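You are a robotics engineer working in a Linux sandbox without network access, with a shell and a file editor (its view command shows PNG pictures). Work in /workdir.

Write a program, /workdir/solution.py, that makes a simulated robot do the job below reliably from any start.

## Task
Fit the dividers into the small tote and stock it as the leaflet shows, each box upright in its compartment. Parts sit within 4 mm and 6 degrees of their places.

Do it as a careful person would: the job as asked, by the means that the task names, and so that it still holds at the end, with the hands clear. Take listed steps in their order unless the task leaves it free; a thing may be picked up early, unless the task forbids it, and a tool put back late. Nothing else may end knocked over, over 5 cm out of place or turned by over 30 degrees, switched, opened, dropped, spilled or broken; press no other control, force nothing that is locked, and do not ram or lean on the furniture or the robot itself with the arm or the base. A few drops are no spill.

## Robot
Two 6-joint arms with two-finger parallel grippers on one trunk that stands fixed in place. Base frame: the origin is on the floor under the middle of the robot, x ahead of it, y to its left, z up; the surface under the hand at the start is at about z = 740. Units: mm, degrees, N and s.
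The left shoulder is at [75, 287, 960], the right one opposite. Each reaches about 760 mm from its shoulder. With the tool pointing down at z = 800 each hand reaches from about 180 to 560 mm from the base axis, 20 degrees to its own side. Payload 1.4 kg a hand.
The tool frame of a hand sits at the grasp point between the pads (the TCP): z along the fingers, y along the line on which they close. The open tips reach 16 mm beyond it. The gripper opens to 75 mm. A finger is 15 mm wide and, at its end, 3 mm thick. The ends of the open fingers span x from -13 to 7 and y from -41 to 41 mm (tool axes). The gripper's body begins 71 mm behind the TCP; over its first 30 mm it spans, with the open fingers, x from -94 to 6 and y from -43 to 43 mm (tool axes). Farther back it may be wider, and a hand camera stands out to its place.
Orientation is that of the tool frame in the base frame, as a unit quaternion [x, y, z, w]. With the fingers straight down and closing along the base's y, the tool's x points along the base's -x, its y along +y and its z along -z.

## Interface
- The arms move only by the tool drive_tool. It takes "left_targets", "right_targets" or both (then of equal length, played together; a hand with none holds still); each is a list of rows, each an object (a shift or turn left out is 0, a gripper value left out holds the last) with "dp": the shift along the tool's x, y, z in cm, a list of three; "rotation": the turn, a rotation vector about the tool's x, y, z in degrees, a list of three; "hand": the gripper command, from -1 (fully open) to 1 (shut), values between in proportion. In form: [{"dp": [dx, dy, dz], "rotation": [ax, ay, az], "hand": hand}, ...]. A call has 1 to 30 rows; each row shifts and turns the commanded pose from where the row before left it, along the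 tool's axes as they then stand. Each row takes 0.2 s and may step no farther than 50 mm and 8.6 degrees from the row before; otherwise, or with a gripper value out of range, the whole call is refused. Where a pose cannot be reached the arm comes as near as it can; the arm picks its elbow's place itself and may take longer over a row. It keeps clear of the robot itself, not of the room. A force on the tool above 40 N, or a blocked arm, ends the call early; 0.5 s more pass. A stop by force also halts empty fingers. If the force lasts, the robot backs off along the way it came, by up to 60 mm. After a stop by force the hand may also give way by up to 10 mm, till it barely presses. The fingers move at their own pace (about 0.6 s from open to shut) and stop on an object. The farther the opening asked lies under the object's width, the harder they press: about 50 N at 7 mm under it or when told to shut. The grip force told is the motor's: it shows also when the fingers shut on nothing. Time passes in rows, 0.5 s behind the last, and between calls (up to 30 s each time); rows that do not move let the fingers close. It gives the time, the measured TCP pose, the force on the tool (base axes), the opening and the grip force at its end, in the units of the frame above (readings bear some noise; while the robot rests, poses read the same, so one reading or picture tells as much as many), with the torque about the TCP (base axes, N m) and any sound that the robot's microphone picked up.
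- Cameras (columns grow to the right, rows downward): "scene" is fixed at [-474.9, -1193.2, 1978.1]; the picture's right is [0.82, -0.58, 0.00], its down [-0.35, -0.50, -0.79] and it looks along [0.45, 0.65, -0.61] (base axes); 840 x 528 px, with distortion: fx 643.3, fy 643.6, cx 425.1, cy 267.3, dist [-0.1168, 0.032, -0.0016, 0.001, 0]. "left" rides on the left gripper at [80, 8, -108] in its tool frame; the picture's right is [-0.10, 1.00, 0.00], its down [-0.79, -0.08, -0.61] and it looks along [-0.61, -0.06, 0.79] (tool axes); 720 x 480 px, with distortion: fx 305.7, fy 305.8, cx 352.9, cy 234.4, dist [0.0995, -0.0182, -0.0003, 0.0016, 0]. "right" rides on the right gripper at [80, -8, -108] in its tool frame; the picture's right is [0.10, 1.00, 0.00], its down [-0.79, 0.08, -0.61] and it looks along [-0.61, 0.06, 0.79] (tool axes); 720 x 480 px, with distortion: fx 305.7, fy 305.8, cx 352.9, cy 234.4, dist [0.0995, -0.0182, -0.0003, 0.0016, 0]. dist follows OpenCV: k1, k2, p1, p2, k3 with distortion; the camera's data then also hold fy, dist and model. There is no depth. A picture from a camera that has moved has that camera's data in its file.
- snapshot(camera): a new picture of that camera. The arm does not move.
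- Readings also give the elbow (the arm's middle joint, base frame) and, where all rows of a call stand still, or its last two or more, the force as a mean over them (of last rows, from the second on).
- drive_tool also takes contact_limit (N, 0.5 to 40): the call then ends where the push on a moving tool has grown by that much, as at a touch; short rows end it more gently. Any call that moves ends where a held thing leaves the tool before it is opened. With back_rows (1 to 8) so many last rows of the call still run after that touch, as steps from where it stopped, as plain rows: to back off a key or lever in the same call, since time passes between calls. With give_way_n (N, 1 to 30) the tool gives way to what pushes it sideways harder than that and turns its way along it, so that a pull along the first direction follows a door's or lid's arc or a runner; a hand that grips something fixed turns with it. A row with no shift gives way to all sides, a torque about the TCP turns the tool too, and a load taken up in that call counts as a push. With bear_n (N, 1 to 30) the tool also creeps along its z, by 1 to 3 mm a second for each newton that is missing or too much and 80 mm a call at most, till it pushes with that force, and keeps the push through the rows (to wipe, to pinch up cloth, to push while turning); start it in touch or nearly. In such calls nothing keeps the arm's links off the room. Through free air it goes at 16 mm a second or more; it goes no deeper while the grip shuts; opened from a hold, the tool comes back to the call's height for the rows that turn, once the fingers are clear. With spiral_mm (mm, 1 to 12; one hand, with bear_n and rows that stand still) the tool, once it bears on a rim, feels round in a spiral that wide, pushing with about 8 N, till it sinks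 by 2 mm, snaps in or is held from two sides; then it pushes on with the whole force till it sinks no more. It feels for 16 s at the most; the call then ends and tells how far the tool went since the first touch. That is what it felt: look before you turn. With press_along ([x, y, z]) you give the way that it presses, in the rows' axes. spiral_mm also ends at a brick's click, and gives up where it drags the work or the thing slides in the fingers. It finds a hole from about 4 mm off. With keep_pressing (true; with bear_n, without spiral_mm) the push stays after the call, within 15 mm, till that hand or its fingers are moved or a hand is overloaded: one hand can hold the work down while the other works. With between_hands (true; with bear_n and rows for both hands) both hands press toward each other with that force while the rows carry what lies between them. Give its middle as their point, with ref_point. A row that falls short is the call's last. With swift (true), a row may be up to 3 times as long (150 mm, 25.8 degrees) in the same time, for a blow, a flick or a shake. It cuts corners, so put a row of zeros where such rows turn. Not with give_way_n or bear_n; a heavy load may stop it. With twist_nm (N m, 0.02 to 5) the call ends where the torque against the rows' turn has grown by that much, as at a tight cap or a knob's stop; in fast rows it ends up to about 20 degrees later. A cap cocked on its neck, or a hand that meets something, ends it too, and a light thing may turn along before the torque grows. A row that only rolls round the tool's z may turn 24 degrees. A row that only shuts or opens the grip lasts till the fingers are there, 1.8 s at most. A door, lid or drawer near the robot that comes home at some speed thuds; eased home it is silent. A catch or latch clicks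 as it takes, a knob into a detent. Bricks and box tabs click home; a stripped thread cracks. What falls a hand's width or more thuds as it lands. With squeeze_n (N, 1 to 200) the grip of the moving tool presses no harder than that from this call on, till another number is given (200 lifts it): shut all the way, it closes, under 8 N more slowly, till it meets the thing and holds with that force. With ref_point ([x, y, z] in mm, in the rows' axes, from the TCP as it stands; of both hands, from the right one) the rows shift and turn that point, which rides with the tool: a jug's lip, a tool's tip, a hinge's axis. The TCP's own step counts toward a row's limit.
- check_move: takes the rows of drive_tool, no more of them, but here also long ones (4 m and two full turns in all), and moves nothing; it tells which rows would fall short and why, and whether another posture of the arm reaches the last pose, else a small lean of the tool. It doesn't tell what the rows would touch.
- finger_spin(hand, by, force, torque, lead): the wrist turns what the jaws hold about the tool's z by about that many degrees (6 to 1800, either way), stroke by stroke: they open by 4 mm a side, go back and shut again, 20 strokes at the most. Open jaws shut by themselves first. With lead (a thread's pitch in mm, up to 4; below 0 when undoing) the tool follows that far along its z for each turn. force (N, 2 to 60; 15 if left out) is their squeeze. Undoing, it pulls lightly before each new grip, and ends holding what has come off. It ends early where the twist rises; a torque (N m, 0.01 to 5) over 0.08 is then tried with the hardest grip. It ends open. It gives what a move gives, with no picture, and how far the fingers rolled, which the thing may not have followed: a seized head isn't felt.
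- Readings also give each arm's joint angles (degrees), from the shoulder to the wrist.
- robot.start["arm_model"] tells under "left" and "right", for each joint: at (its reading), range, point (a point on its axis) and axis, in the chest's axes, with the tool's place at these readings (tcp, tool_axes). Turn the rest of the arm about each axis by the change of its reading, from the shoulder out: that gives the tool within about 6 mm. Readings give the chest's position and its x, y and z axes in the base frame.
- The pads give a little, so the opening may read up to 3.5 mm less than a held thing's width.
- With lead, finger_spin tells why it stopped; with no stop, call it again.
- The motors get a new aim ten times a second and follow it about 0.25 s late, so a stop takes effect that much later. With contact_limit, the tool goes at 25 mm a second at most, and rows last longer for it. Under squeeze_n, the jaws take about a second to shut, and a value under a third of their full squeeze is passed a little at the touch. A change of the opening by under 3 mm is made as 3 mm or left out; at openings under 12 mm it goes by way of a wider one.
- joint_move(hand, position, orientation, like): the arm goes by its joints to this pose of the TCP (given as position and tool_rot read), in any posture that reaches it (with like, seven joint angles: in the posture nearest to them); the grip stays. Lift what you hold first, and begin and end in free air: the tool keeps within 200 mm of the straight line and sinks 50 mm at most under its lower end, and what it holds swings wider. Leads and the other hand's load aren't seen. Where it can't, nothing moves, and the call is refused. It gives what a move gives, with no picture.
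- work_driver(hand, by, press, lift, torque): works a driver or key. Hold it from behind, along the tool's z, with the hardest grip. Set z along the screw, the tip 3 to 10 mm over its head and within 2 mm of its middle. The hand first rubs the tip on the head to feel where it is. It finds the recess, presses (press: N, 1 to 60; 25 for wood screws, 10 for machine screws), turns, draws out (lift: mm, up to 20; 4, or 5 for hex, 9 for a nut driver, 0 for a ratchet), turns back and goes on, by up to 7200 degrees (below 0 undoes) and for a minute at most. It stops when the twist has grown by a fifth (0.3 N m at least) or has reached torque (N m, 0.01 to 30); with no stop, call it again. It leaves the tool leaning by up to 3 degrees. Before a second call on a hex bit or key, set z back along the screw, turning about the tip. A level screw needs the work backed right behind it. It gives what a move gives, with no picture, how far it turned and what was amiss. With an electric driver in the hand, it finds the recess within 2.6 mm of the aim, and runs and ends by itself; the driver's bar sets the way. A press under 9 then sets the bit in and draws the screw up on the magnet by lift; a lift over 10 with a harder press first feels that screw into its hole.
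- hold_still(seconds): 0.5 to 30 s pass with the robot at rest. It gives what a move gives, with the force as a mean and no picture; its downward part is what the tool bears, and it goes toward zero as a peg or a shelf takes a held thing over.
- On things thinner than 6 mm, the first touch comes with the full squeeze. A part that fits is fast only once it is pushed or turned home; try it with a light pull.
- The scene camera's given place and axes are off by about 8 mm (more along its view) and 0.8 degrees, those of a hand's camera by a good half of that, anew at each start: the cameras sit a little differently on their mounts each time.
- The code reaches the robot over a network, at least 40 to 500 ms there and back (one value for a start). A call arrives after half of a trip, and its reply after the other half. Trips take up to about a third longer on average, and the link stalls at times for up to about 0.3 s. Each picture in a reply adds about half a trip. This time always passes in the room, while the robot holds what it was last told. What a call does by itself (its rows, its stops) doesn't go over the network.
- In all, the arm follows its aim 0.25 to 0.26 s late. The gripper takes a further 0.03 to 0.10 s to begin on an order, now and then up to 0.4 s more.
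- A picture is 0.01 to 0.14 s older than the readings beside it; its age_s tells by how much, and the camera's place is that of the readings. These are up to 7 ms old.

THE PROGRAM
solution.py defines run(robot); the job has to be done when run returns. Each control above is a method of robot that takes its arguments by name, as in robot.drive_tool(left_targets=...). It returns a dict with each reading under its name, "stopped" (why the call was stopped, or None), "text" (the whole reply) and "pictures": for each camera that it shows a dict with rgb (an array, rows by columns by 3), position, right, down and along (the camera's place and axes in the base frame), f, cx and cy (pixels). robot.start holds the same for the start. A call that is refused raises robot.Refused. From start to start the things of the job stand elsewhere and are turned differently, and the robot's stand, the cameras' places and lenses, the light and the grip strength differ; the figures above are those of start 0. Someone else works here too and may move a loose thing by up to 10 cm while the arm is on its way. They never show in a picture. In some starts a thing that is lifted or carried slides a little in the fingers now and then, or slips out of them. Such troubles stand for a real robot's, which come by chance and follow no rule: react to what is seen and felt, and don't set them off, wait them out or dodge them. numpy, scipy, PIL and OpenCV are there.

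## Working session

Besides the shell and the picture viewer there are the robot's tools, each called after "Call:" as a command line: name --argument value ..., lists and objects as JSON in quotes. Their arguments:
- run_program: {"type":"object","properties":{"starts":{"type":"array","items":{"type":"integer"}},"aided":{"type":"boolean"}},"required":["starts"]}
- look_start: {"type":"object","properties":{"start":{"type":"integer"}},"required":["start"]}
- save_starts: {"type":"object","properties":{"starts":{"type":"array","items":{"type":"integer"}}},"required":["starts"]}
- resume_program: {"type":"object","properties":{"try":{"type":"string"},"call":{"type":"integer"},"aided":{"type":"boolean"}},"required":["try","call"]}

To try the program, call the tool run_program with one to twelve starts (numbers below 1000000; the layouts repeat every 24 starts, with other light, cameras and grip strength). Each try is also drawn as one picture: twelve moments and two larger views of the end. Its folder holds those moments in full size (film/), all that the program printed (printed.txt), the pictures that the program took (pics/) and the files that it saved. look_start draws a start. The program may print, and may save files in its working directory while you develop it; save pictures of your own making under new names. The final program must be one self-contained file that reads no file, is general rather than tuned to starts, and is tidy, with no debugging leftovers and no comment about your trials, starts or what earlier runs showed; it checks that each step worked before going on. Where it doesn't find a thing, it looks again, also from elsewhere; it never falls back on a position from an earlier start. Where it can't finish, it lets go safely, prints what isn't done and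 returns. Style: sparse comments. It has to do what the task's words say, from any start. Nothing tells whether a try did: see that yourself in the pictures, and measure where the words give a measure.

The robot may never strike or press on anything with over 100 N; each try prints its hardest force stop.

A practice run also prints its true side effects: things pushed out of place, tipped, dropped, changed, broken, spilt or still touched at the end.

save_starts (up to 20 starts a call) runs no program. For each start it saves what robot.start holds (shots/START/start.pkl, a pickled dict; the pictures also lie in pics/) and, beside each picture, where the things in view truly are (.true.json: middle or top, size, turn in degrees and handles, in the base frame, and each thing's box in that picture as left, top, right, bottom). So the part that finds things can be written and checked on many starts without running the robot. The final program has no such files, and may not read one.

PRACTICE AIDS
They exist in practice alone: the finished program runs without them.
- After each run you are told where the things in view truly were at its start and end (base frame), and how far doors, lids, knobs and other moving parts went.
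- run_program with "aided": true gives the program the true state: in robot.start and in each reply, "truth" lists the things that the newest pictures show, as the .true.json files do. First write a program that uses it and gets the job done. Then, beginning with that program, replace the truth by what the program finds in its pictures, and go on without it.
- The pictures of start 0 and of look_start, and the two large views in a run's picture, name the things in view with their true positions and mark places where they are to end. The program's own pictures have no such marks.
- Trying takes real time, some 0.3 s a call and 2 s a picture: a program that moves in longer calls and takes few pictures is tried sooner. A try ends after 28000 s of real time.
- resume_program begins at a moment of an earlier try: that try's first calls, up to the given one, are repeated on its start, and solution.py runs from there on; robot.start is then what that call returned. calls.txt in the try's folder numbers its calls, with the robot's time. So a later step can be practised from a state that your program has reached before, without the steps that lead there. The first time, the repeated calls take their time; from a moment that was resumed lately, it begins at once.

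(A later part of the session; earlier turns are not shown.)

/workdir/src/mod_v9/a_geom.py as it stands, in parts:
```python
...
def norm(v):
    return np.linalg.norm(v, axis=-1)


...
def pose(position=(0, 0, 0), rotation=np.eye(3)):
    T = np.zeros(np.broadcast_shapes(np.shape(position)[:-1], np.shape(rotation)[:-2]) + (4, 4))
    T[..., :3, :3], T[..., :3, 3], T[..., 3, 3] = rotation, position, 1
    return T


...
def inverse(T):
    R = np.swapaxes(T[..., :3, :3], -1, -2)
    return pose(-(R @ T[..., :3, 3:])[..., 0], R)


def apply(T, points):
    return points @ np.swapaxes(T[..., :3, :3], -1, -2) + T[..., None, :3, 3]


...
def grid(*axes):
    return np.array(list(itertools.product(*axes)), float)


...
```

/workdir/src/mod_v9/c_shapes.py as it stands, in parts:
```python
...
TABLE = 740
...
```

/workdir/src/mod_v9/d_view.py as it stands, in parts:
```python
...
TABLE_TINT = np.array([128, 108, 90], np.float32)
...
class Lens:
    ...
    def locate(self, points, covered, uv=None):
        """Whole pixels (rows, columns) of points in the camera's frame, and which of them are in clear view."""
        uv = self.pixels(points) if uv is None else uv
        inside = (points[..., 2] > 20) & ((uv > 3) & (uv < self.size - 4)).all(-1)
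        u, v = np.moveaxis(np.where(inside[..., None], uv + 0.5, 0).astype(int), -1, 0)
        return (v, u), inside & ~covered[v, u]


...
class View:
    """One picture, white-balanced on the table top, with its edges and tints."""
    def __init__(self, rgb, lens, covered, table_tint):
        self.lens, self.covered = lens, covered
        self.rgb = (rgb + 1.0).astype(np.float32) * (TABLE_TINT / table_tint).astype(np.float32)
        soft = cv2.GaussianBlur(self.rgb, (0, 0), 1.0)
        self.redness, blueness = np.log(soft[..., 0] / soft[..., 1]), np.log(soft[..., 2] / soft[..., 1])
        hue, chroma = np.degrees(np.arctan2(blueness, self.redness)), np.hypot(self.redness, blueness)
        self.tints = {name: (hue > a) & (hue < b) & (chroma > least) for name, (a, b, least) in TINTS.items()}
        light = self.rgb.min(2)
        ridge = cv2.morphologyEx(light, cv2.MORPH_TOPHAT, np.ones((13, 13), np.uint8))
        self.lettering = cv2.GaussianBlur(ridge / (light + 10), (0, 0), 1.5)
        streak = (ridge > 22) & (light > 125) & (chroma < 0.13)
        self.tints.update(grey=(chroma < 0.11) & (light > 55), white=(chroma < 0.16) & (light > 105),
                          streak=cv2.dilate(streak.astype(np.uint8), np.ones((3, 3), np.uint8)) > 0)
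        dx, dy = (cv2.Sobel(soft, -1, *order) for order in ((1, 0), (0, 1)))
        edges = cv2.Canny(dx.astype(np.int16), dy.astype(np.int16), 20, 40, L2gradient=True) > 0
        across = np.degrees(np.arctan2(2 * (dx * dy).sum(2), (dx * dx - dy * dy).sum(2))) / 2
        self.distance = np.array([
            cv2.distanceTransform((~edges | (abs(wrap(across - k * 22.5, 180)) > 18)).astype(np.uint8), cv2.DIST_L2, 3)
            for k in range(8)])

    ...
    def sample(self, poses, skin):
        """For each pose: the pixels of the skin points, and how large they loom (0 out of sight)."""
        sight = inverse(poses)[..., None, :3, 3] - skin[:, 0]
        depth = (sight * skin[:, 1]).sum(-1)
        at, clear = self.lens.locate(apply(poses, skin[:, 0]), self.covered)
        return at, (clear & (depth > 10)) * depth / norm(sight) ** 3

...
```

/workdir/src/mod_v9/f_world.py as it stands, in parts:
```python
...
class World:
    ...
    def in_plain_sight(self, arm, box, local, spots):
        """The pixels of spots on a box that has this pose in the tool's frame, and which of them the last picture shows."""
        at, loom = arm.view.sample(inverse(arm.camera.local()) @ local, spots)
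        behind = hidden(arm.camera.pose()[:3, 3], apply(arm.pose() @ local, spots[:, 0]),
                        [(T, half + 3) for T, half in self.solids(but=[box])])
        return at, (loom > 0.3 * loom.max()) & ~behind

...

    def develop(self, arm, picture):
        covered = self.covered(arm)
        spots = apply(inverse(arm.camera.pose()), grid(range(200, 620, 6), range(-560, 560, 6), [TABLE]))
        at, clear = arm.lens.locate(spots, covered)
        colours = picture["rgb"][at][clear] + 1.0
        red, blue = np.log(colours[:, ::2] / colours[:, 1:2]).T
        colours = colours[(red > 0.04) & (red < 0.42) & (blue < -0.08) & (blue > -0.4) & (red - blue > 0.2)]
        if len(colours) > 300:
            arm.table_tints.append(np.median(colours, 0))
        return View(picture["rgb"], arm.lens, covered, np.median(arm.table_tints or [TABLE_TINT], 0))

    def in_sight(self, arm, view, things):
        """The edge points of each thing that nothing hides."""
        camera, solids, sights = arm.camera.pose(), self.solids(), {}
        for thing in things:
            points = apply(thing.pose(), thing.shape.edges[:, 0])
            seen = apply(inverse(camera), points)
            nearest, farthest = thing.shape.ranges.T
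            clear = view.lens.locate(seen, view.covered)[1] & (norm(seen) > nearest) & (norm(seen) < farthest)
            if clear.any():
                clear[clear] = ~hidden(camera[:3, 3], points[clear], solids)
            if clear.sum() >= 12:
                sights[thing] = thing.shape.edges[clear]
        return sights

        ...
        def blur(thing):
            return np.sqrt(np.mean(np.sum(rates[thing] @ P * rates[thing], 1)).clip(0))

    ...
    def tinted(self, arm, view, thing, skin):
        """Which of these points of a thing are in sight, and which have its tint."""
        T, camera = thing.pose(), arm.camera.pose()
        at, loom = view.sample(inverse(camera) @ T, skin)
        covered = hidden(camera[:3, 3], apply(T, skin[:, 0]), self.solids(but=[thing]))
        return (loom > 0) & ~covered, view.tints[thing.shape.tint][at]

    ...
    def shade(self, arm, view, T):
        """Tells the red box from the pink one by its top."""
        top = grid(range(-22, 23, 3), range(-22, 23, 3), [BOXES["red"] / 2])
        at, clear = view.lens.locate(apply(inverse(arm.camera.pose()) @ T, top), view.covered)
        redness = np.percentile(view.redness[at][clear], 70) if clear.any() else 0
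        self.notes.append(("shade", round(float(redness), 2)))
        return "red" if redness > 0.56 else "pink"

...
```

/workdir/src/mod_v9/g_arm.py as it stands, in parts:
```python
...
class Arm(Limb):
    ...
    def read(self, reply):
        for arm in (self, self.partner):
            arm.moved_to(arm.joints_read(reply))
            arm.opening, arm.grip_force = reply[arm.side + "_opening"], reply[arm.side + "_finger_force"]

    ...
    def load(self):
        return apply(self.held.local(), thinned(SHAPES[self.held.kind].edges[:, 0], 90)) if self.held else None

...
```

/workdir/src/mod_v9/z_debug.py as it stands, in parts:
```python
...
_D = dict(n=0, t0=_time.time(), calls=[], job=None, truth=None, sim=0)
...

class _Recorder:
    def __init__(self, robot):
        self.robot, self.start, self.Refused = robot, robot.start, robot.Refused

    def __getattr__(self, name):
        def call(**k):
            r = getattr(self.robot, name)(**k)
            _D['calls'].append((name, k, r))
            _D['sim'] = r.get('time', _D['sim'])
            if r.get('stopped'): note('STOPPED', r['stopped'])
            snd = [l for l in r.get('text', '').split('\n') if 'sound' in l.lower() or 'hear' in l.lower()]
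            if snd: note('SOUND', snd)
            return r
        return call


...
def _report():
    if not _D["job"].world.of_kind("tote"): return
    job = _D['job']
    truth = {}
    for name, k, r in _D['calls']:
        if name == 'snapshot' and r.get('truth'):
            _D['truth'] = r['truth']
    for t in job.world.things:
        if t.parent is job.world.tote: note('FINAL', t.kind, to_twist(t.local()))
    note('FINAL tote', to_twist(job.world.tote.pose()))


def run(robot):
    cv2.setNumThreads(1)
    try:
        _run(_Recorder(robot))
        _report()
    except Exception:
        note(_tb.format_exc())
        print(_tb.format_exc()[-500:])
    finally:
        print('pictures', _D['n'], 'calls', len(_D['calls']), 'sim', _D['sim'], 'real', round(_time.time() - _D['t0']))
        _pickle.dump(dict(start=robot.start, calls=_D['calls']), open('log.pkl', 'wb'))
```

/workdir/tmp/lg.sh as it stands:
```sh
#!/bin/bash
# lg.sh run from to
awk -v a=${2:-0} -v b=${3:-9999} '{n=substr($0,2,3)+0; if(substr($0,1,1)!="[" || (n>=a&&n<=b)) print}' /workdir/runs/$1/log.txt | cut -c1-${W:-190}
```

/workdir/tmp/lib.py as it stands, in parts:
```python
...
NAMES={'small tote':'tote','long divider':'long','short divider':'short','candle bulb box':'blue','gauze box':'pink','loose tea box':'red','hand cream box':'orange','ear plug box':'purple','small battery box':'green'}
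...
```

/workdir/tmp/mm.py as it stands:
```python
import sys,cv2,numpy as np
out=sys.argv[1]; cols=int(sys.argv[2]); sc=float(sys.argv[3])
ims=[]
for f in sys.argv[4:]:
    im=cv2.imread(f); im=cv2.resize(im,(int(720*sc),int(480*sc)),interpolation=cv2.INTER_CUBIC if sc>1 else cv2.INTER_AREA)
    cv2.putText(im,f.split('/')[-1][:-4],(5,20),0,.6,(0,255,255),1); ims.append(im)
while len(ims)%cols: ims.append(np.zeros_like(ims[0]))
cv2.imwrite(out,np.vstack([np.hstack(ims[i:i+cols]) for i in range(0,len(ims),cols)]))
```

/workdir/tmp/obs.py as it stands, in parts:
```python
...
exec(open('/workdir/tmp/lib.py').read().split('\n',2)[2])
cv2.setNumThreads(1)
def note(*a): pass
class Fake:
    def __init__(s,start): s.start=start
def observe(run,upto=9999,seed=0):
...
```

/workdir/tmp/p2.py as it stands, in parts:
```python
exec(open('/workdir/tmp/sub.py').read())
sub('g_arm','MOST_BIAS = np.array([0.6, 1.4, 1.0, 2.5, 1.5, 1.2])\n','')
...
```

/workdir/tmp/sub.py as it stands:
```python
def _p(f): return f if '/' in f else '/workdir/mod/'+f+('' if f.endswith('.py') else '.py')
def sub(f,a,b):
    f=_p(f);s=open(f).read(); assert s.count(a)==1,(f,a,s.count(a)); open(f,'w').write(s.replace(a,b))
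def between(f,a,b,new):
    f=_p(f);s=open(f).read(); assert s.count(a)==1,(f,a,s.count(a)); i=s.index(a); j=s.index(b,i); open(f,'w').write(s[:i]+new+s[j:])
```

```bash
cd /workdir && cat > tmp/ed.py <<'E'
exec(open('tmp/sub.py').read())
sub('z_debug',"            _D['calls'].append((name, k, r))\n","            _D['calls'].append(name)\n            _D['file'].write(_body((name, k, r)) + b'a')\n")
sub('z_debug',"class _Recorder:","def _body(x):\n    return _pickle.dumps(x, 3)[2:-1]\n\n\nclass _Recorder:")
between('z_debug',"    truth = {}\n","    for t in job.world.things:","")
sub('z_debug',"    cv2.setNumThreads(1)\n","    cv2.setNumThreads(1)\n    _D['file'] = open('log.pkl', 'wb')\n    _D['file'].write(b'\\x80\\x03}' + _body('start') + _body(robot.start) + b's' + _body('calls') + b']')\n")
sub('z_debug',"        _pickle.dump(dict(start=robot.start, calls=_D['calls']), open('log.pkl', 'wb'))","        _D['file'].write(b's.')\n        _D['file'].close()\n        import resource\n        note('MEMORY', resource.getrusage(0).ru_maxrss // 1024, 'cpu', round(_time.process_time()))")
sub('f_world',"0.3 * loom.max())","0.3 * loom.max(initial=0))")
E
python3 tmp/ed.py; cat > tmp/sh1.py <<'E'
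"""redness of the rose boxes in each picture, by the true places"""
exec(open('/workdir/tmp/obs.py').read())
for run in sys.argv[1:]:
    rows=collections.defaultdict(list)
    for o in observe(run,40):
        w=o.w
        for t,s in o.sh.items():
            if t.kind in('red','pink') and s>0.6:
                c=[u for u in o.truth if NAMES.get(u['name']) in('red','pink')]
                if not c: continue
                u=min(c,key=lambda u:norm(t.pose()[:3,3]-u['centre']))
                if norm(t.pose()[:3,3]-u['centre'])>40: continue
                w.notes=[];w.shade(o.arm,w.view,t.pose());d=norm(t.pose()[:3,3]-o.arm.camera.pose()[:3,3])
                rows[NAMES[u['name']],tuple(np.round(u['centre'][:2],-2))].append('%s%.2f/%d'%(o.arm.side[0],w.notes[0][1],d/10))
    for k in sorted(rows): print(run,k[0],*rows[k][:13],flush=True)
E
(OMP_NUM_THREADS=1 python3 tmp/sh1.py 022_start149 022_start145 022_start150 022_start153 021_start130 021_start133 > tmp/o1.txt 2>&1 &
OMP_NUM_THREADS=1 python3 tmp/sh1.py 022_start155 022_start159 022_start162 021_start134 021_start137 021_start140 > tmp/o2.txt 2>&1; sleep 20); cat tmp/o1.txt tmp/o2.txt | cut -c4-
```

```text
Still running in the background as job /tmp/bash_jobs.1000/26ea07729e4a (pid 9113).
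```

```bash
cd /workdir && cat tmp/o1.txt tmp/o2.txt | cut -c4-
```

```text
_start149 pink r0.40/40 r0.41/38 r0.41/65 r0.40/35 r0.40/49 l0.00/58 r0.00/53 r0.40/34 l0.00/60
_start149 red r0.69/30 r0.74/40 r0.00/59 r0.75/42 r0.63/42 r0.82/51 r0.76/46
_start149 red l0.54/34 l0.51/42 l0.61/37 l0.00/44 l0.56/38 l0.72/47 l0.66/46 l0.55/34 l0.68/39
_start145 pink r0.41/28 l0.37/42 l0.26/41 l0.37/41 l0.37/43 l0.33/46 r0.41/43 r0.34/43 l0.32/46 r0.42/43 l0.33/45 r0.42/43 l0.33/45
_start145 red l0.66/33 r0.76/46 l0.36/38 r0.66/38
_start145 red r0.80/44 l0.83/52 r0.78/43 r0.60/38 r0.74/45 l0.00/56 r0.73/34 r0.79/51 l0.61/39 l0.42/38 l0.53/37 l0.68/40 l0.56/52
_start150 pink r0.41/39 l0.41/52 r0.40/51 r0.38/36 l0.00/59
_start150 red l0.72/44 r0.81/43 r0.76/47
_start150 red r0.85/47 r0.84/66 r0.77/44 r0.66/38
_start153 pink r0.37/39 r0.37/37 l0.40/58 l0.00/44 r0.39/34 r0.37/32 l0.42/46 l0.43/46 l0.42/46 l0.40/46 l0.41/45 l0.40/45 l0.41/45
_start153 red l0.73/33 l0.72/40 l0.72/40
_start153 red r0.83/45 r0.85/47 l0.00/72 l0.00/72 l0.00/72 l0.00/72 l0.00/72 l0.00/72 l0.00/72 l0.00/72 l0.00/72 l0.00/72 l0.00/72
_start130 pink r0.40/48 r0.39/51 l0.42/56 l-0.05/41 l0.42/50
_start130 red l0.83/44 r0.77/39 l0.75/43 l0.78/48 l0.78/43 l0.78/42 l0.78/42 l0.77/42 l0.78/42 l0.78/42 l0.79/42 l0.80/42 l0.80/42
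_start130 red r0.85/45 l0.16/49
_start155 pink r0.42/45 l0.34/67 l0.35/67 l0.39/66 l0.35/67 l0.38/49 r0.00/57 r0.00/57 l0.35/49 r0.00/57 l0.36/49 r0.00/57 l0.36/49
_start155 red l0.80/38 r0.80/58 r0.77/39 l0.72/42 l0.65/42 l0.78/44 l0.14/36
_start155 red r0.80/39 l0.82/51 r0.83/43 l0.78/43 l0.65/48 l0.47/47 l0.59/47 l0.73/48 l0.70/40 r0.86/33 r0.86/33 l0.67/40 r0.85/33
_start159 pink r0.37/43 r0.00/31
_start159 red r0.71/28
_start159 red r0.84/53 l0.84/47 r0.81/47 l0.86/54 l0.84/54 r0.79/46 l0.86/54 r0.79/46 l0.85/54 r0.80/46 l0.85/54 r0.80/46 l0.84/54
_start162 pink r0.32/30 r0.32/45 r0.00/42 r0.32/43 l0.36/50 l0.37/50 l0.37/50 l0.37/50 l0.36/50 l0.36/50 l0.36/50 l0.37/50 l0.31/50
_start162 red r0.74/33 r0.00/50 r0.81/48
_start162 red l0.69/39 l0.66/35 l0.87/43 r0.54/60 r0.34/59 r0.28/59 r0.31/59 r0.49/57 l0.82/46 l0.82/46 r0.47/56 l0.83/46 r0.45/56
_start134 pink r0.42/49 r0.41/30 l0.41/64 l0.40/64 l0.40/64 l0.40/64 l0.41/64 l0.42/64 l0.41/64 l0.41/64 l0.41/64 l0.41/64 l0.40/64
_start134 red l0.81/41 r0.80/54 r0.76/45 l0.71/39 l0.66/38 l0.11/30
_start134 red r0.74/37 r0.00/56 r0.83/52 r0.85/64 r0.66/36 l0.84/45 l0.84/45 l0.84/45 l0.86/45 l0.86/45 l0.86/45 l0.85/45 l0.85/45
_start137 pink r0.40/42 r0.40/58 r0.39/40 r0.40/53 r0.40/53 r0.39/53 r0.39/53 r0.38/53 r0.38/53 r0.39/53 r0.39/53 r0.39/53 r0.38/53
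_start137 red r0.72/40 r0.78/54 r0.73/40 r0.80/46 r0.81/46 r0.80/46 r0.80/46 r0.79/46 r0.79/46 r0.80/46 r0.79/46 r0.80/46 r0.79/46
_start137 red r0.75/52 l0.73/42 l0.82/51
```

```bash
cd /workdir && pkill -f sh1.py; cat > tmp/sh1.py <<'E'
"""redness of the rose boxes in each picture, by the true places"""
exec(open('/workdir/tmp/obs.py').read())
World.calibrate=lambda s:None
for run in sys.argv[1:]:
    rows=[]
    for o in observe(run,30):
        w=o.w
        for t,s in o.sh.items():
            if t.kind in('red','pink') and s>0.6:
                c=[u for u in o.truth if NAMES.get(u['name']) in('red','pink')]
                if not c: continue
                u=min(c,key=lambda u:norm(t.pose()[:3,3]-u['centre']))
                if norm(t.pose()[:3,3]-u['centre'])>40: continue
                shown,rose=w.tinted(o.arm,w.view,t,t.shape.skin);at,_=w.view.sample(inverse(o.arm.camera.pose())@t.pose(),t.shape.skin)
                rows.append((run,o.n,NAMES[u['name']],tuple(np.round(u['centre'][:2],-2)),w.view.redness[at][shown],rose[shown]))
    pickle.dump(rows,open(f'/workdir/tmp/sh_{run}.pkl','wb'))
E
(OMP_NUM_THREADS=1 python3 tmp/sh1.py 022_start149 022_start145 022_start150 022_start153 021_start130 021_start133 > tmp/o1.txt 2>&1 &
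OMP_NUM_THREADS=1 python3 tmp/sh1.py 022_start155 022_start159 022_start162 021_start134 021_start137 021_start140 > tmp/o2.txt 2>&1 &) ; W=170 tmp/lg.sh 022_start149 1 40 | head -70
```

```text
[  1]   see r 5.9 pur1.00 blu1.00 gre1.00 ora1.00 red1.00
[  1]         new purple [ 427. -481.  783.] 0.89 0.8 89.0 True
[  1]         new blue [ 306. -327.  788.] 0.99 0.98 91.0 True
[  1]         new green [ 342. -423.  782.] 0.97 0.94 61.0 True
[  1]         new orange [ 409. -195.  784.] 0.94 0.89 93.0 True
[  1]         new red [ 243. -439.  786.] 0.95 0.9 71.0 True
[  2]   see l 2.8 pin1.00
[  2]         new pink [287. 373. 787.] 0.95 0.8 71.0 True
[  3]   see r 2.2 pur0.94 gre1.00 ora0.98 pur1.00 gre1.00 ora1.00 pin1.00
[  3]         new purple [ 415. -335.  783.] 0.95 0.85 62.0 True
[  3]         new green [ 629. -258.  782.] 0.95 0.92 88.0 True
[  3]         new orange [ 508. -206.  784.] 1.0 1.0 74.0 True
[  3]         new pink [ 601. -377.  787.] 0.89 0.8 85.0 True
[  4]   see r 6.2 tot1.00 lea1.00
[  4]         new tote [452.  43. 775.] 1.0 1.0 138.0 True
[  4]         new leaflet [659.  36. 868.] 0.98 0.98 61.0 True
[  5]   see r 2.1 pur0.95 gre0.98 red0.98 pur0.73 pin0.93
[  6]   see r 6.6 pur0.97 blu0.97 gre0.90 ora1.00 red0.63 pur0.81 gre0.86 ora0.83 pin1.00 tot1.00 lea0.99
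[  6]         review red 0.63 0.63 43 0.82 0.82 [-1.2  0.6  0.   0.   0.   5.7] True False
[  6]         review red 0.63 0.63 43 0.72 0.76 [-3.1  3.3  0.   0.   0.   6.1] False False
[  7]   see l 5.1 pin1.00 tot1.00 blu1.00 sho1.00
[  7]         new blue [259. 227. 788.] 1.0 1.0 73.0 True
[  7]         new short [463. 342. 776.] 0.94 0.81 121.0 True
[  8]   see l 6.1 pin0.79 tot1.00 lea1.00 blu0.75 sho0.76 sho1.00 sho1.00
[  8]         locate 0.4 [np.True_, np.True_, np.True_]
[  8]         new short [499. 362. 776.] 0.95 0.88 131.0 True
[  8]         new short [541. 379. 776.] 0.94 0.77 132.0 True
[  9]   see l 4.8 ora0.98 gre0.97 ora0.95 tot0.80 lea1.00
[ 10]   see l 2.4 pin1.00 sho0.95 sho1.00 sho0.80
[ 10] CALIBRATED [1416, 1416, 1086, 1336]
[ 11]   see r 0.7 tot1.00 blu0.91 lon1.00
[ 11]         new long [280.  -2. 776.] 0.99 0.96 194.0 True
[ 12]   see r 0.8 pur0.99 gre0.99
[ 13]   see r 0.4 tot1.00 blu0.86 lon0.99
[ 14]   see r 0.6 pur1.00 blu1.00 red0.99 pin1.00
[ 15]   see r 1.6 tot1.00 blu0.90 blu0.78 lon0.98
[ 16]   see l 0.8 tot1.00 pin0.96 sho0.95 sho0.94 sho0.92
[ 17]   see l 0.9 tot1.00 blu0.97 blu0.83 ora0.93 lon0.98
[ 18]   see l 0.7 tot1.00 blu0.25 pin0.89 sho0.97 sho0.93 ora0.83 ora0.97 sho0.94 lea1.00 lon0.95
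[ 19]   see l 2.3 tot1.00 blu0.96 gre0.71 ora0.93 ora1.00 lea1.00 lon0.86
[ 20]   see r 0.8 tot1.00 pur0.89 gre1.00 ora0.99 ora1.00 lea1.00 lon0.82
[ 21]   see l 1.9 tot1.00 blu0.93 blu0.94 pur0.77 gre0.94 ora0.90 ora0.98 lea1.00 lon0.84
[ 22]   see r 1.4 tot1.00 pur1.00 blu0.92 gre1.00 red1.00 pur1.00 ora0.97 pin0.77 ora1.00 lon0.94
[ 23]   see l 2.3 tot1.00 blu0.96 pin0.53 ora0.92 ora1.00 lea1.00 lon0.94
[ 23]         review pink 0.53 0.53 36 0.77 0.77 [ 5.2  3.9  0.   0.   0.  -7.6] True False
[ 23]         review pink 0.53 0.53 36 0.53 0.53 [-0.  0. -0.  0.  0. -0.] False False
[ 24]   see l 1.5 tot1.00 blu0.98 sho0.94 sho0.97 sho1.00 lea1.00 lon0.71
[ 25]   see l 1.3 tot1.00 blu0.94 blu0.75 pur0.68 gre0.84 ora0.95 ora0.99 lon0.99
[ 26]   see l 0.7 tot1.00 blu0.98 sho0.96 sho0.89 lea1.00 lon0.67
[ 27]   see l 1.6 tot1.00 blu0.83 blu0.89 ora0.90 ora1.00 lea1.00 lon0.99
[ 28]   see r 1.9 tot1.00 blu0.88 gre0.92 ora1.00 lea0.90 lon0.74
[ 29]   see l 1.1 tot1.00 blu1.00 gre0.87 blu0.89 pur0.86 gre0.91 ora0.96 ora0.99 lon0.88
[ 30]   see r 1.3 pur1.00 gre0.97
[ 31]   see l 1.2 tot1.00 blu1.00 lon0.89
[ 32]   see l 1.3 tot1.00 pin0.91 sho0.84 sho0.92 sho0.88 lea1.00
[ 32] MISHAP not found: long, red
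[ 33]   see l 3.2 tot1.00 blu0.99 gre0.81 blu0.88 pur0.88 gre0.61 ora0.99 pin0.88 ora0.97 lon0.93
[ 33]         review green 0.61 0.58 41 0.61 0.58 [ 0.  0. -0. -0. -0. -0.] False False
[ 33]         review green 0.61 0.58 41 0.71 0.0 [-8.4 22.8  0.   0.   0.   6. ] False False
[ 34]   see r 4.9 tot1.00 pur0.99 blu0.99 gre0.94 red0.77 sho0.67 pur0.89 gre0.74 ora1.00 pin0.96 ora1.00 sho0.90 lon0.96 lea1.00
[ 35]   see l 2.9 tot1.00 blu0.78 gre0.31 ora0.98 ora1.00 lon0.92
[ 36]   see r 0.8 pur0.99 blu1.00 gre0.90 red0.96 gre0.83 pin0.97
[ 37]   see l 2.3 tot1.00 blu0.80 ora0.68 ora1.00 lon0.91
[ 38]   see l 1.9 tot1.00 blu1.00 pin0.96 sho0.98 sho1.00 sho0.98 lon0.88 lea1.00
[ 39]   see l 1.7 tot1.00 blu0.94 blu0.84 pur0.82 gre1.00 ora1.00 pin0.91 ora0.95 lon0.93 lon1.00
[ 39]         new long [237. -12. 776.] 0.92 0.91 200.0 True
[ 40]   see l 2.7 tot1.00 pin1.00 sho0.99 sho0.94 sho0.91 lea0.92
```

```bash
cd /workdir && python3 tmp/mm.py tmp/o.png 3 0.66 runs/022_start149/v0{11,13,15,17,21,25,27,29,39}.jpg
```

```text
(no output)
```

View /workdir/tmp/o.png

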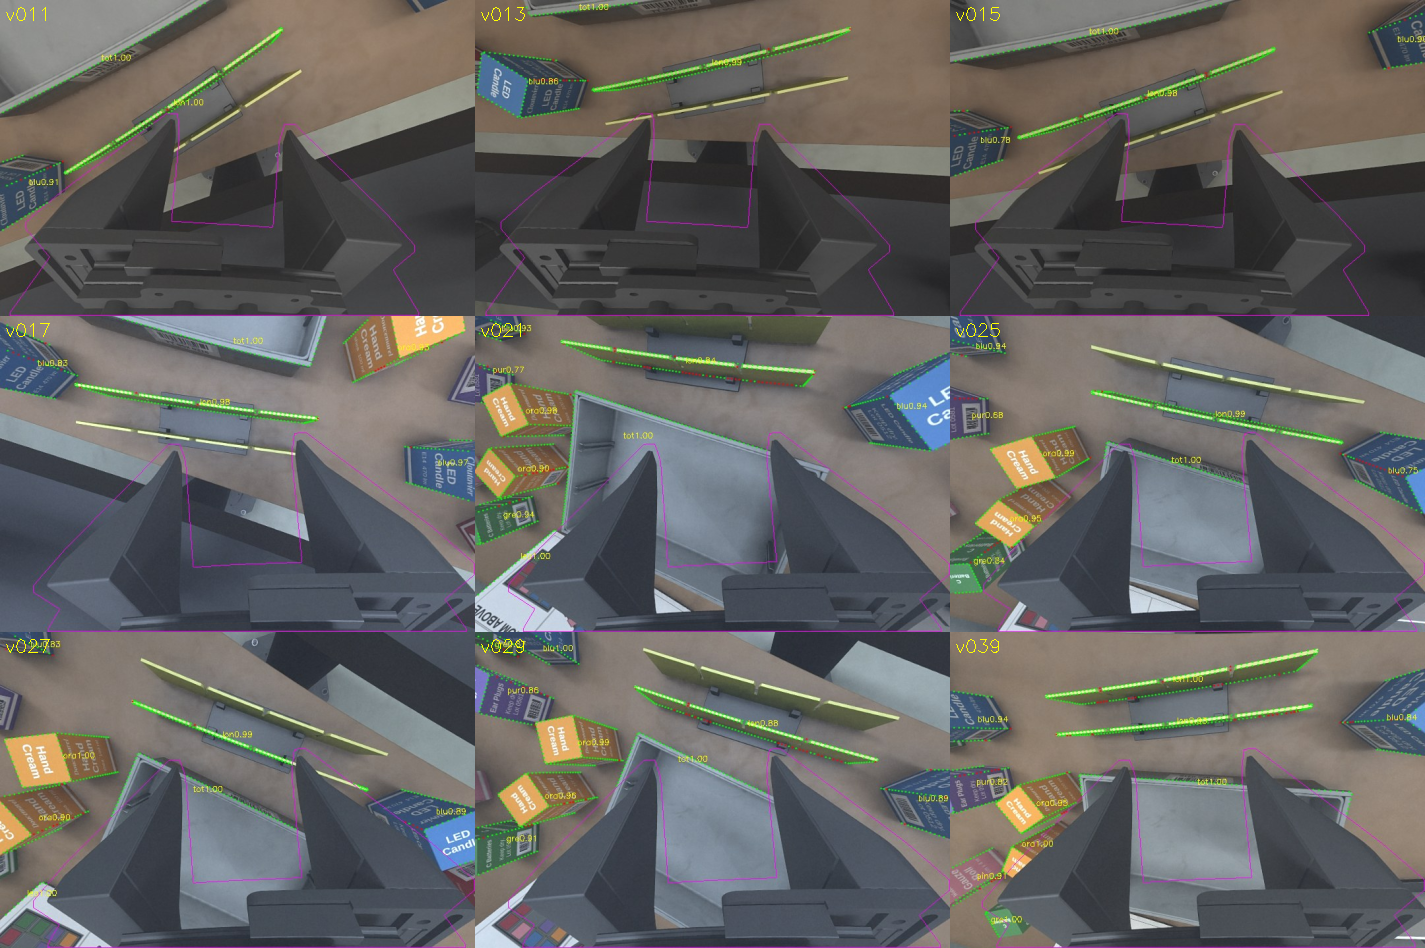

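```bash
cd /workdir && cat > tmp/wb.py <<'E'
exec(open('/workdir/tmp/obs.py').read())
np.set_printoptions(precision=2,suppress=True,linewidth=200)
import json
for d in sorted(glob.glob('/workdir/runs/02[12]_*'))+sorted(glob.glob('/workdir/runs/019*')):
    out=[]
    for side in('left','right'):
        fs=sorted(glob.glob(d+f'/pics/*_{side}.png'))[:5];cs=[]
        for f in fs:
            rgb=cv2.imread(f)[...,::-1]+1.0;c=rgb[:220:3,::3].reshape(-1,3);r,b=np.log(c[:,::2]/c[:,1:2]).T
            ok=(c[:,1]>50)&(r-b>0.08)&(r-b<0.75)&(r>-0.02)&(b<0.1);cs.append(np.column_stack([r,b,c[:,1]])[ok])
        cs=np.vstack(cs);H,a,b=np.histogram2d(cs[:,0],cs[:,1],(30,30),[[-.1,.5],[-.5,.1]]);H=cv2.GaussianBlur(H,(0,0),1);i,j=np.unravel_index(H.argmax(),H.shape)
        near=norm(cs[:,:2]-[a[i]+.01,b[j]+.01])<.05
        out.append(np.median(cs[near],0))
    print(d[-12:],*out)
E
ls runs/022_start149/pics | head -5; OMP_NUM_THREADS=1 python3 tmp/wb.py
```

```text
000_left.json
000_left.png
000_right.json
000_right.png
000_scene.json
021_start130 [  0.19  -0.24 103.  ] [  0.18  -0.23 104.  ]
021_start133 [  0.01  -0.12 143.  ] [  0.19  -0.23 107.  ]
021_start134 [  0.13  -0.19 106.  ] [ 0.15 -0.19 97.  ]
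021_start137 [ 0.19 -0.23 98.  ] [ 0.22 -0.26 94.  ]
021_start140 [  0.19  -0.26 116.  ] [  0.17  -0.25 114.  ]
021_start143 [  0.13  -0.17 100.  ] [  0.15  -0.21 104.  ]
022_start145 [  0.17  -0.23 101.  ] [  0.21  -0.26 125.  ]
022_start147 [  0.09  -0.15 112.  ] [  0.12  -0.17 126.  ]
022_start149 [  0.02  -0.14 113.  ] [  0.14  -0.23 103.  ]
022_start150 [ 0.21 -0.23 99.  ] [  0.17  -0.2  105.  ]
022_start153 [  0.15  -0.24 103.  ] [ 0.17 -0.25 98.  ]
022_start155 [  0.21  -0.24 111.  ] [  0.19  -0.2  106.  ]
022_start159 [  0.19  -0.21 130.  ] [  0.11  -0.17 120.  ]
022_start162 [  0.15  -0.19 122.  ] [  0.19  -0.22 117.  ]
019_start104 [ 0.16 -0.19 99.  ] [  0.19  -0.22 102.  ]
019_start108 [  0.19  -0.23 108.  ] [  0.19  -0.21 112.  ]
019_start115 [  0.11  -0.16 106.  ] [ 0.18 -0.23 95.  ]
/019_start98 [  0.23  -0.27 109.  ] [  0.2   -0.23 115.  ]
```

```bash
cd /workdir && cat > tmp/wb.py <<'E'
exec(open('/workdir/tmp/obs.py').read())
np.set_printoptions(precision=2,suppress=True,linewidth=200,sign=' ',floatmode='fixed')
ims=[]
for d in sorted(glob.glob('/workdir/runs/02[12]_*'))+sorted(glob.glob('/workdir/runs/019*')):
    out=[]
    for side in('left','right'):
        fs=sorted(glob.glob(d+f'/pics/*_{side}.png'))[:6];cs=[];ns=[]
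        for f in fs:
            rgb=cv2.blur(cv2.imread(f)[...,::-1]+1.0,(3,3));c=rgb[:220:3,::3].reshape(-1,3);r,b=np.log(c[:,::2]/c[:,1:2]).T
            g=rgb[400:470,150:570].reshape(-1,3).mean(0);n=np.log(g[::2]/g[1]);ns.append(n)
            ok=(c[:,1]>50)&(abs(r-n[0]-0.17)<.12)&(abs(b-n[1]+0.18)<.12);cs.append(np.median(np.column_stack([r,b])[ok],0))
        out+=[np.median(ns,0),np.std(ns,0).max().round(2),np.median(cs,0),np.median(cs,0)-np.median(ns,0),'|']
        if side=='left' and d[-3:] in('133','149','147'): ims+=[cv2.imread(f)[::2,::2] for f in fs[:4]]
    print(d[-3:],*out)
cv2.imwrite('/workdir/tmp/o.png',np.vstack([np.hstack(ims[k:k+4]) for k in (0,4,8)]))
E
OMP_NUM_THREADS=1 python3 tmp/wb.py
```

```text
130 [ 0.04 -0.06] 0.02 [ 0.18 -0.23] [ 0.15 -0.17] | [ 0.01 -0.05] 0.03 [ 0.18 -0.23] [ 0.17 -0.18] |
133 [ 0.01 -0.04] 0.01 [ 0.17 -0.22] [ 0.16 -0.18] | [ 0.02 -0.05] 0.01 [ 0.19 -0.24] [ 0.17 -0.19] |
134 [-0.02 -0.03] 0.02 [ 0.12 -0.19] [ 0.14 -0.16] | [-0.01 -0.02] 0.03 [ 0.15 -0.19] [ 0.16 -0.17] |
137 [ 0.03 -0.05] 0.01 [ 0.19 -0.23] [ 0.16 -0.18] | [ 0.05 -0.08] 0.01 [ 0.22 -0.26] [ 0.17 -0.18] |
140 [ 0.03 -0.08] 0.01 [ 0.18 -0.25] [ 0.16 -0.17] | [ 0.02 -0.08] 0.01 [ 0.17 -0.25] [ 0.15 -0.17] |
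143 [-0.02 -0.00] 0.01 [ 0.12 -0.16] [ 0.15 -0.16] | [-0.01 -0.03] 0.03 [ 0.15 -0.20] [ 0.16 -0.17] |
145 [ 0.01 -0.05] 0.02 [ 0.17 -0.23] [ 0.16 -0.18] | [ 0.05 -0.09] 0.02 [ 0.21 -0.26] [ 0.16 -0.17] |
147 [-0.06  0.00] 0.02 [ 0.09 -0.15] [ 0.14 -0.15] | [-0.04  0.00] 0.01 [ 0.12 -0.17] [ 0.16 -0.17] |
149 [-0.13  0.01] 0.02 [ 0.02 -0.14] [ 0.15 -0.16] | [-0.02 -0.05] 0.01 [ 0.14 -0.23] [ 0.17 -0.18] |
150 [ 0.06 -0.06] 0.01 [ 0.20 -0.23] [ 0.14 -0.17] | [ 0.02 -0.03] 0.01 [ 0.17 -0.19] [ 0.15 -0.16] |
153 [-0.02 -0.06] 0.01 [ 0.14 -0.24] [ 0.15 -0.18] | [-0.01 -0.05] 0.01 [ 0.16 -0.24] [ 0.17 -0.19] |
155 [ 0.04 -0.06] 0.01 [ 0.21 -0.24] [ 0.16 -0.18] | [ 0.04 -0.04] 0.03 [ 0.18 -0.20] [ 0.14 -0.16] |
159 [ 0.04 -0.04] 0.01 [ 0.19 -0.21] [ 0.15 -0.17] | [-0.05 -0.01] 0.02 [ 0.11 -0.17] [ 0.16 -0.16] |
162 [-0.01 -0.03] 0.01 [ 0.14 -0.20] [ 0.15 -0.17] | [ 0.02 -0.05] 0.01 [ 0.18 -0.22] [ 0.16 -0.17] |
104 [-0.01 -0.01] 0.01 [ 0.16 -0.19] [ 0.16 -0.18] | [ 0.02 -0.05] 0.01 [ 0.19 -0.22] [ 0.16 -0.17] |
108 [ 0.04 -0.05] 0.01 [ 0.19 -0.23] [ 0.16 -0.18] | [ 0.02 -0.04] 0.01 [ 0.19 -0.21] [ 0.16 -0.17] |
115 [-0.06  0.02] 0.01 [ 0.11 -0.16] [ 0.17 -0.18] | [ 0.02 -0.05] 0.0 [ 0.18 -0.22] [ 0.16 -0.17] |
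t98 [ 0.07 -0.09] 0.02 [ 0.23 -0.27] [ 0.17 -0.18] | [ 0.03 -0.05] 0.02 [ 0.20 -0.24] [ 0.17 -0.19] |
```

View /workdir/tmp/o.png

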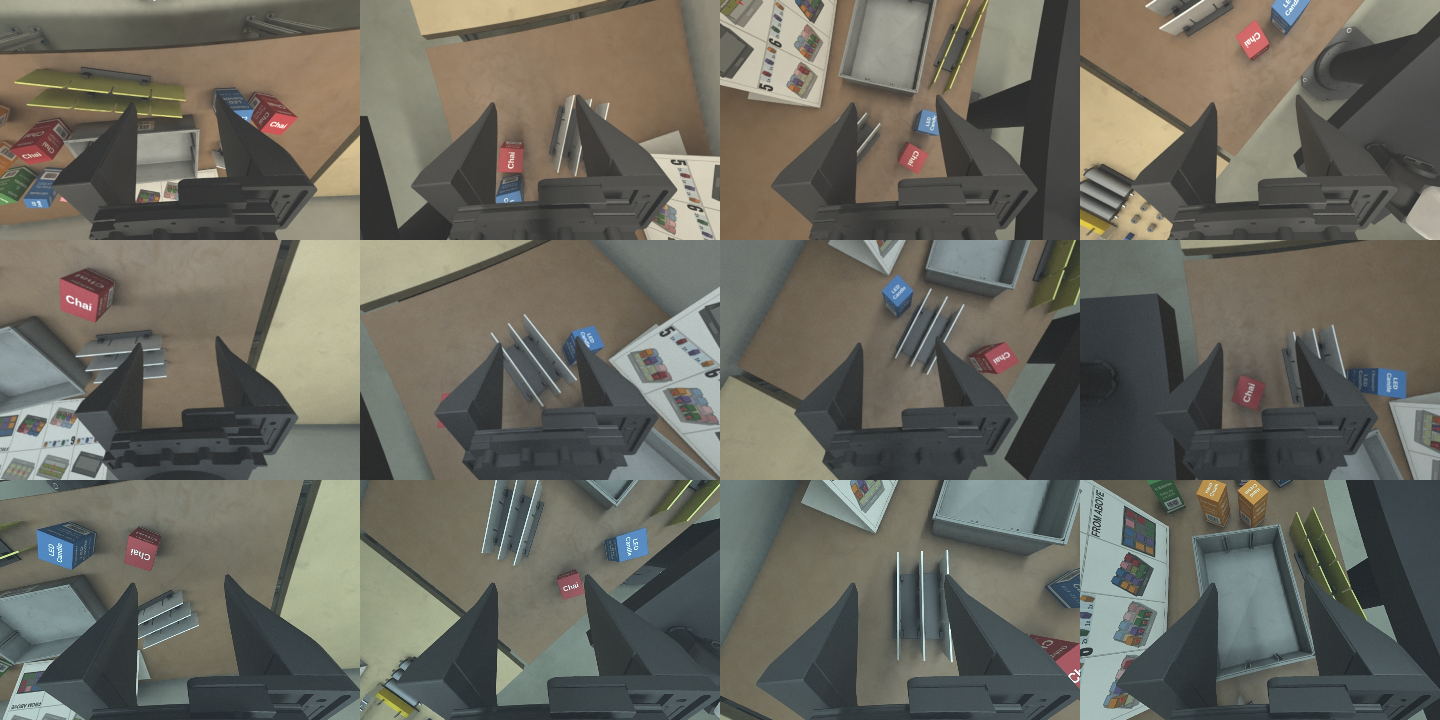

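```bash
cd /workdir && cat > tmp/ed.py <<'E'
exec(open('tmp/sub.py').read())
between('f_world','    def develop(','    def in_sight(','''    def develop(self, arm, picture):
        """The view of a picture; the table in it is told by its colour against the grey of the gripper."""
        rgb, covered = picture["rgb"] + 1.0, self.covered(arm)
        grey = rgb[-80:][covered[-80:]].mean(0)
        expected = TABLE_TINT * grey / grey[1]
        spots = apply(inverse(arm.camera.pose()), grid(range(200, 620, 6), range(-560, 560, 6), [TABLE]))
        at, clear = arm.lens.locate(spots, covered)
        colours = rgb[at][clear]
        gains = np.log(colours / expected)
        colours = colours[(abs(gains - gains[:, 1:2]) < 0.1).all(1)]
        if len(colours) > 300:
            arm.table_tints.append(np.median(colours, 0))
        return View(rgb, arm.lens, covered, np.median(arm.table_tints or [expected], 0))

''')
sub('d_view','(rgb + 1.0).astype(np.float32) * (TABLE_TINT / table_tint).astype(np.float32)','(rgb * TABLE_TINT / table_tint).astype(np.float32)')
E
python3 tmp/ed.py; cat > tmp/wb2.py <<'E'
exec(open('/workdir/tmp/obs.py').read())
np.set_printoptions(precision=2,suppress=True,linewidth=200,sign=' ',floatmode='fixed')
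World.interpret=lambda s,a,v:{}
World.calibrate=lambda s:None
for run in sys.argv[1:]:
    for o in observe(run,14): pass
    print(run,*[(len(a.table_tints),np.log(np.median(a.table_tints,0)[::2]/np.median(a.table_tints,0)[1]),np.median(a.table_tints,0)[1]) for a in o.job.arms[::-1]])
E
OMP_NUM_THREADS=1 python3 tmp/wb2.py 022_start149 022_start159 021_start133 019_start98; ls tmp/sh_*; cat > tmp/sh2.py <<'E'
import pickle,glob,numpy as np,collections
R=[r for f in glob.glob('/workdir/tmp/sh_*.pkl') for r in pickle.load(open(f,'rb'))]
for thr in (0.5,0.54,0.58):
    for k in('pink','red'):
        v=np.array([(np.sum(rose&(x>thr))/rose.sum()) for run,n,kind,p,x,rose in R if kind==k and rose.sum()>=8])
        print(thr,k,len(v),np.percentile(v,[0,2,5,10,25,50,75,90,95,98,100]).round(2))
E
python3 tmp/sh2.py
```

```text
022_start149 (5, array([ 0.02, -0.13]), np.float64(113.0)) (9, array([ 0.14, -0.23]), np.float64(103.0))
022_start159 (4, array([ 0.18, -0.20]), np.float64(132.75)) (9, array([ 0.11, -0.17]), np.float64(126.0))
021_start133 (5, array([ 0.17, -0.22]), np.float64(124.0)) (9, array([ 0.18, -0.22]), np.float64(107.0))
019_start98 (9, array([ 0.23, -0.25]), np.float64(114.0)) (5, array([ 0.19, -0.22]), np.float64(112.0))
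tmp/sh_022_start145.pkl
tmp/sh_022_start149.pkl
tmp/sh_022_start155.pkl
0.5 pink 15 [0. 0. 0. 0. 0. 0. 0. 0. 0. 0. 0.]
0.5 red 61 [0.22 0.3  0.31 0.38 0.54 0.61 0.65 0.74 0.75 0.78 0.92]
0.54 pink 15 [0. 0. 0. 0. 0. 0. 0. 0. 0. 0. 0.]
0.54 red 61 [0.   0.18 0.2  0.32 0.43 0.56 0.6  0.65 0.72 0.78 0.92]
0.58 pink 15 [0. 0. 0. 0. 0. 0. 0. 0. 0. 0. 0.]
0.58 red 61 [0.   0.   0.16 0.2  0.38 0.51 0.57 0.59 0.7  0.73 0.92]
```

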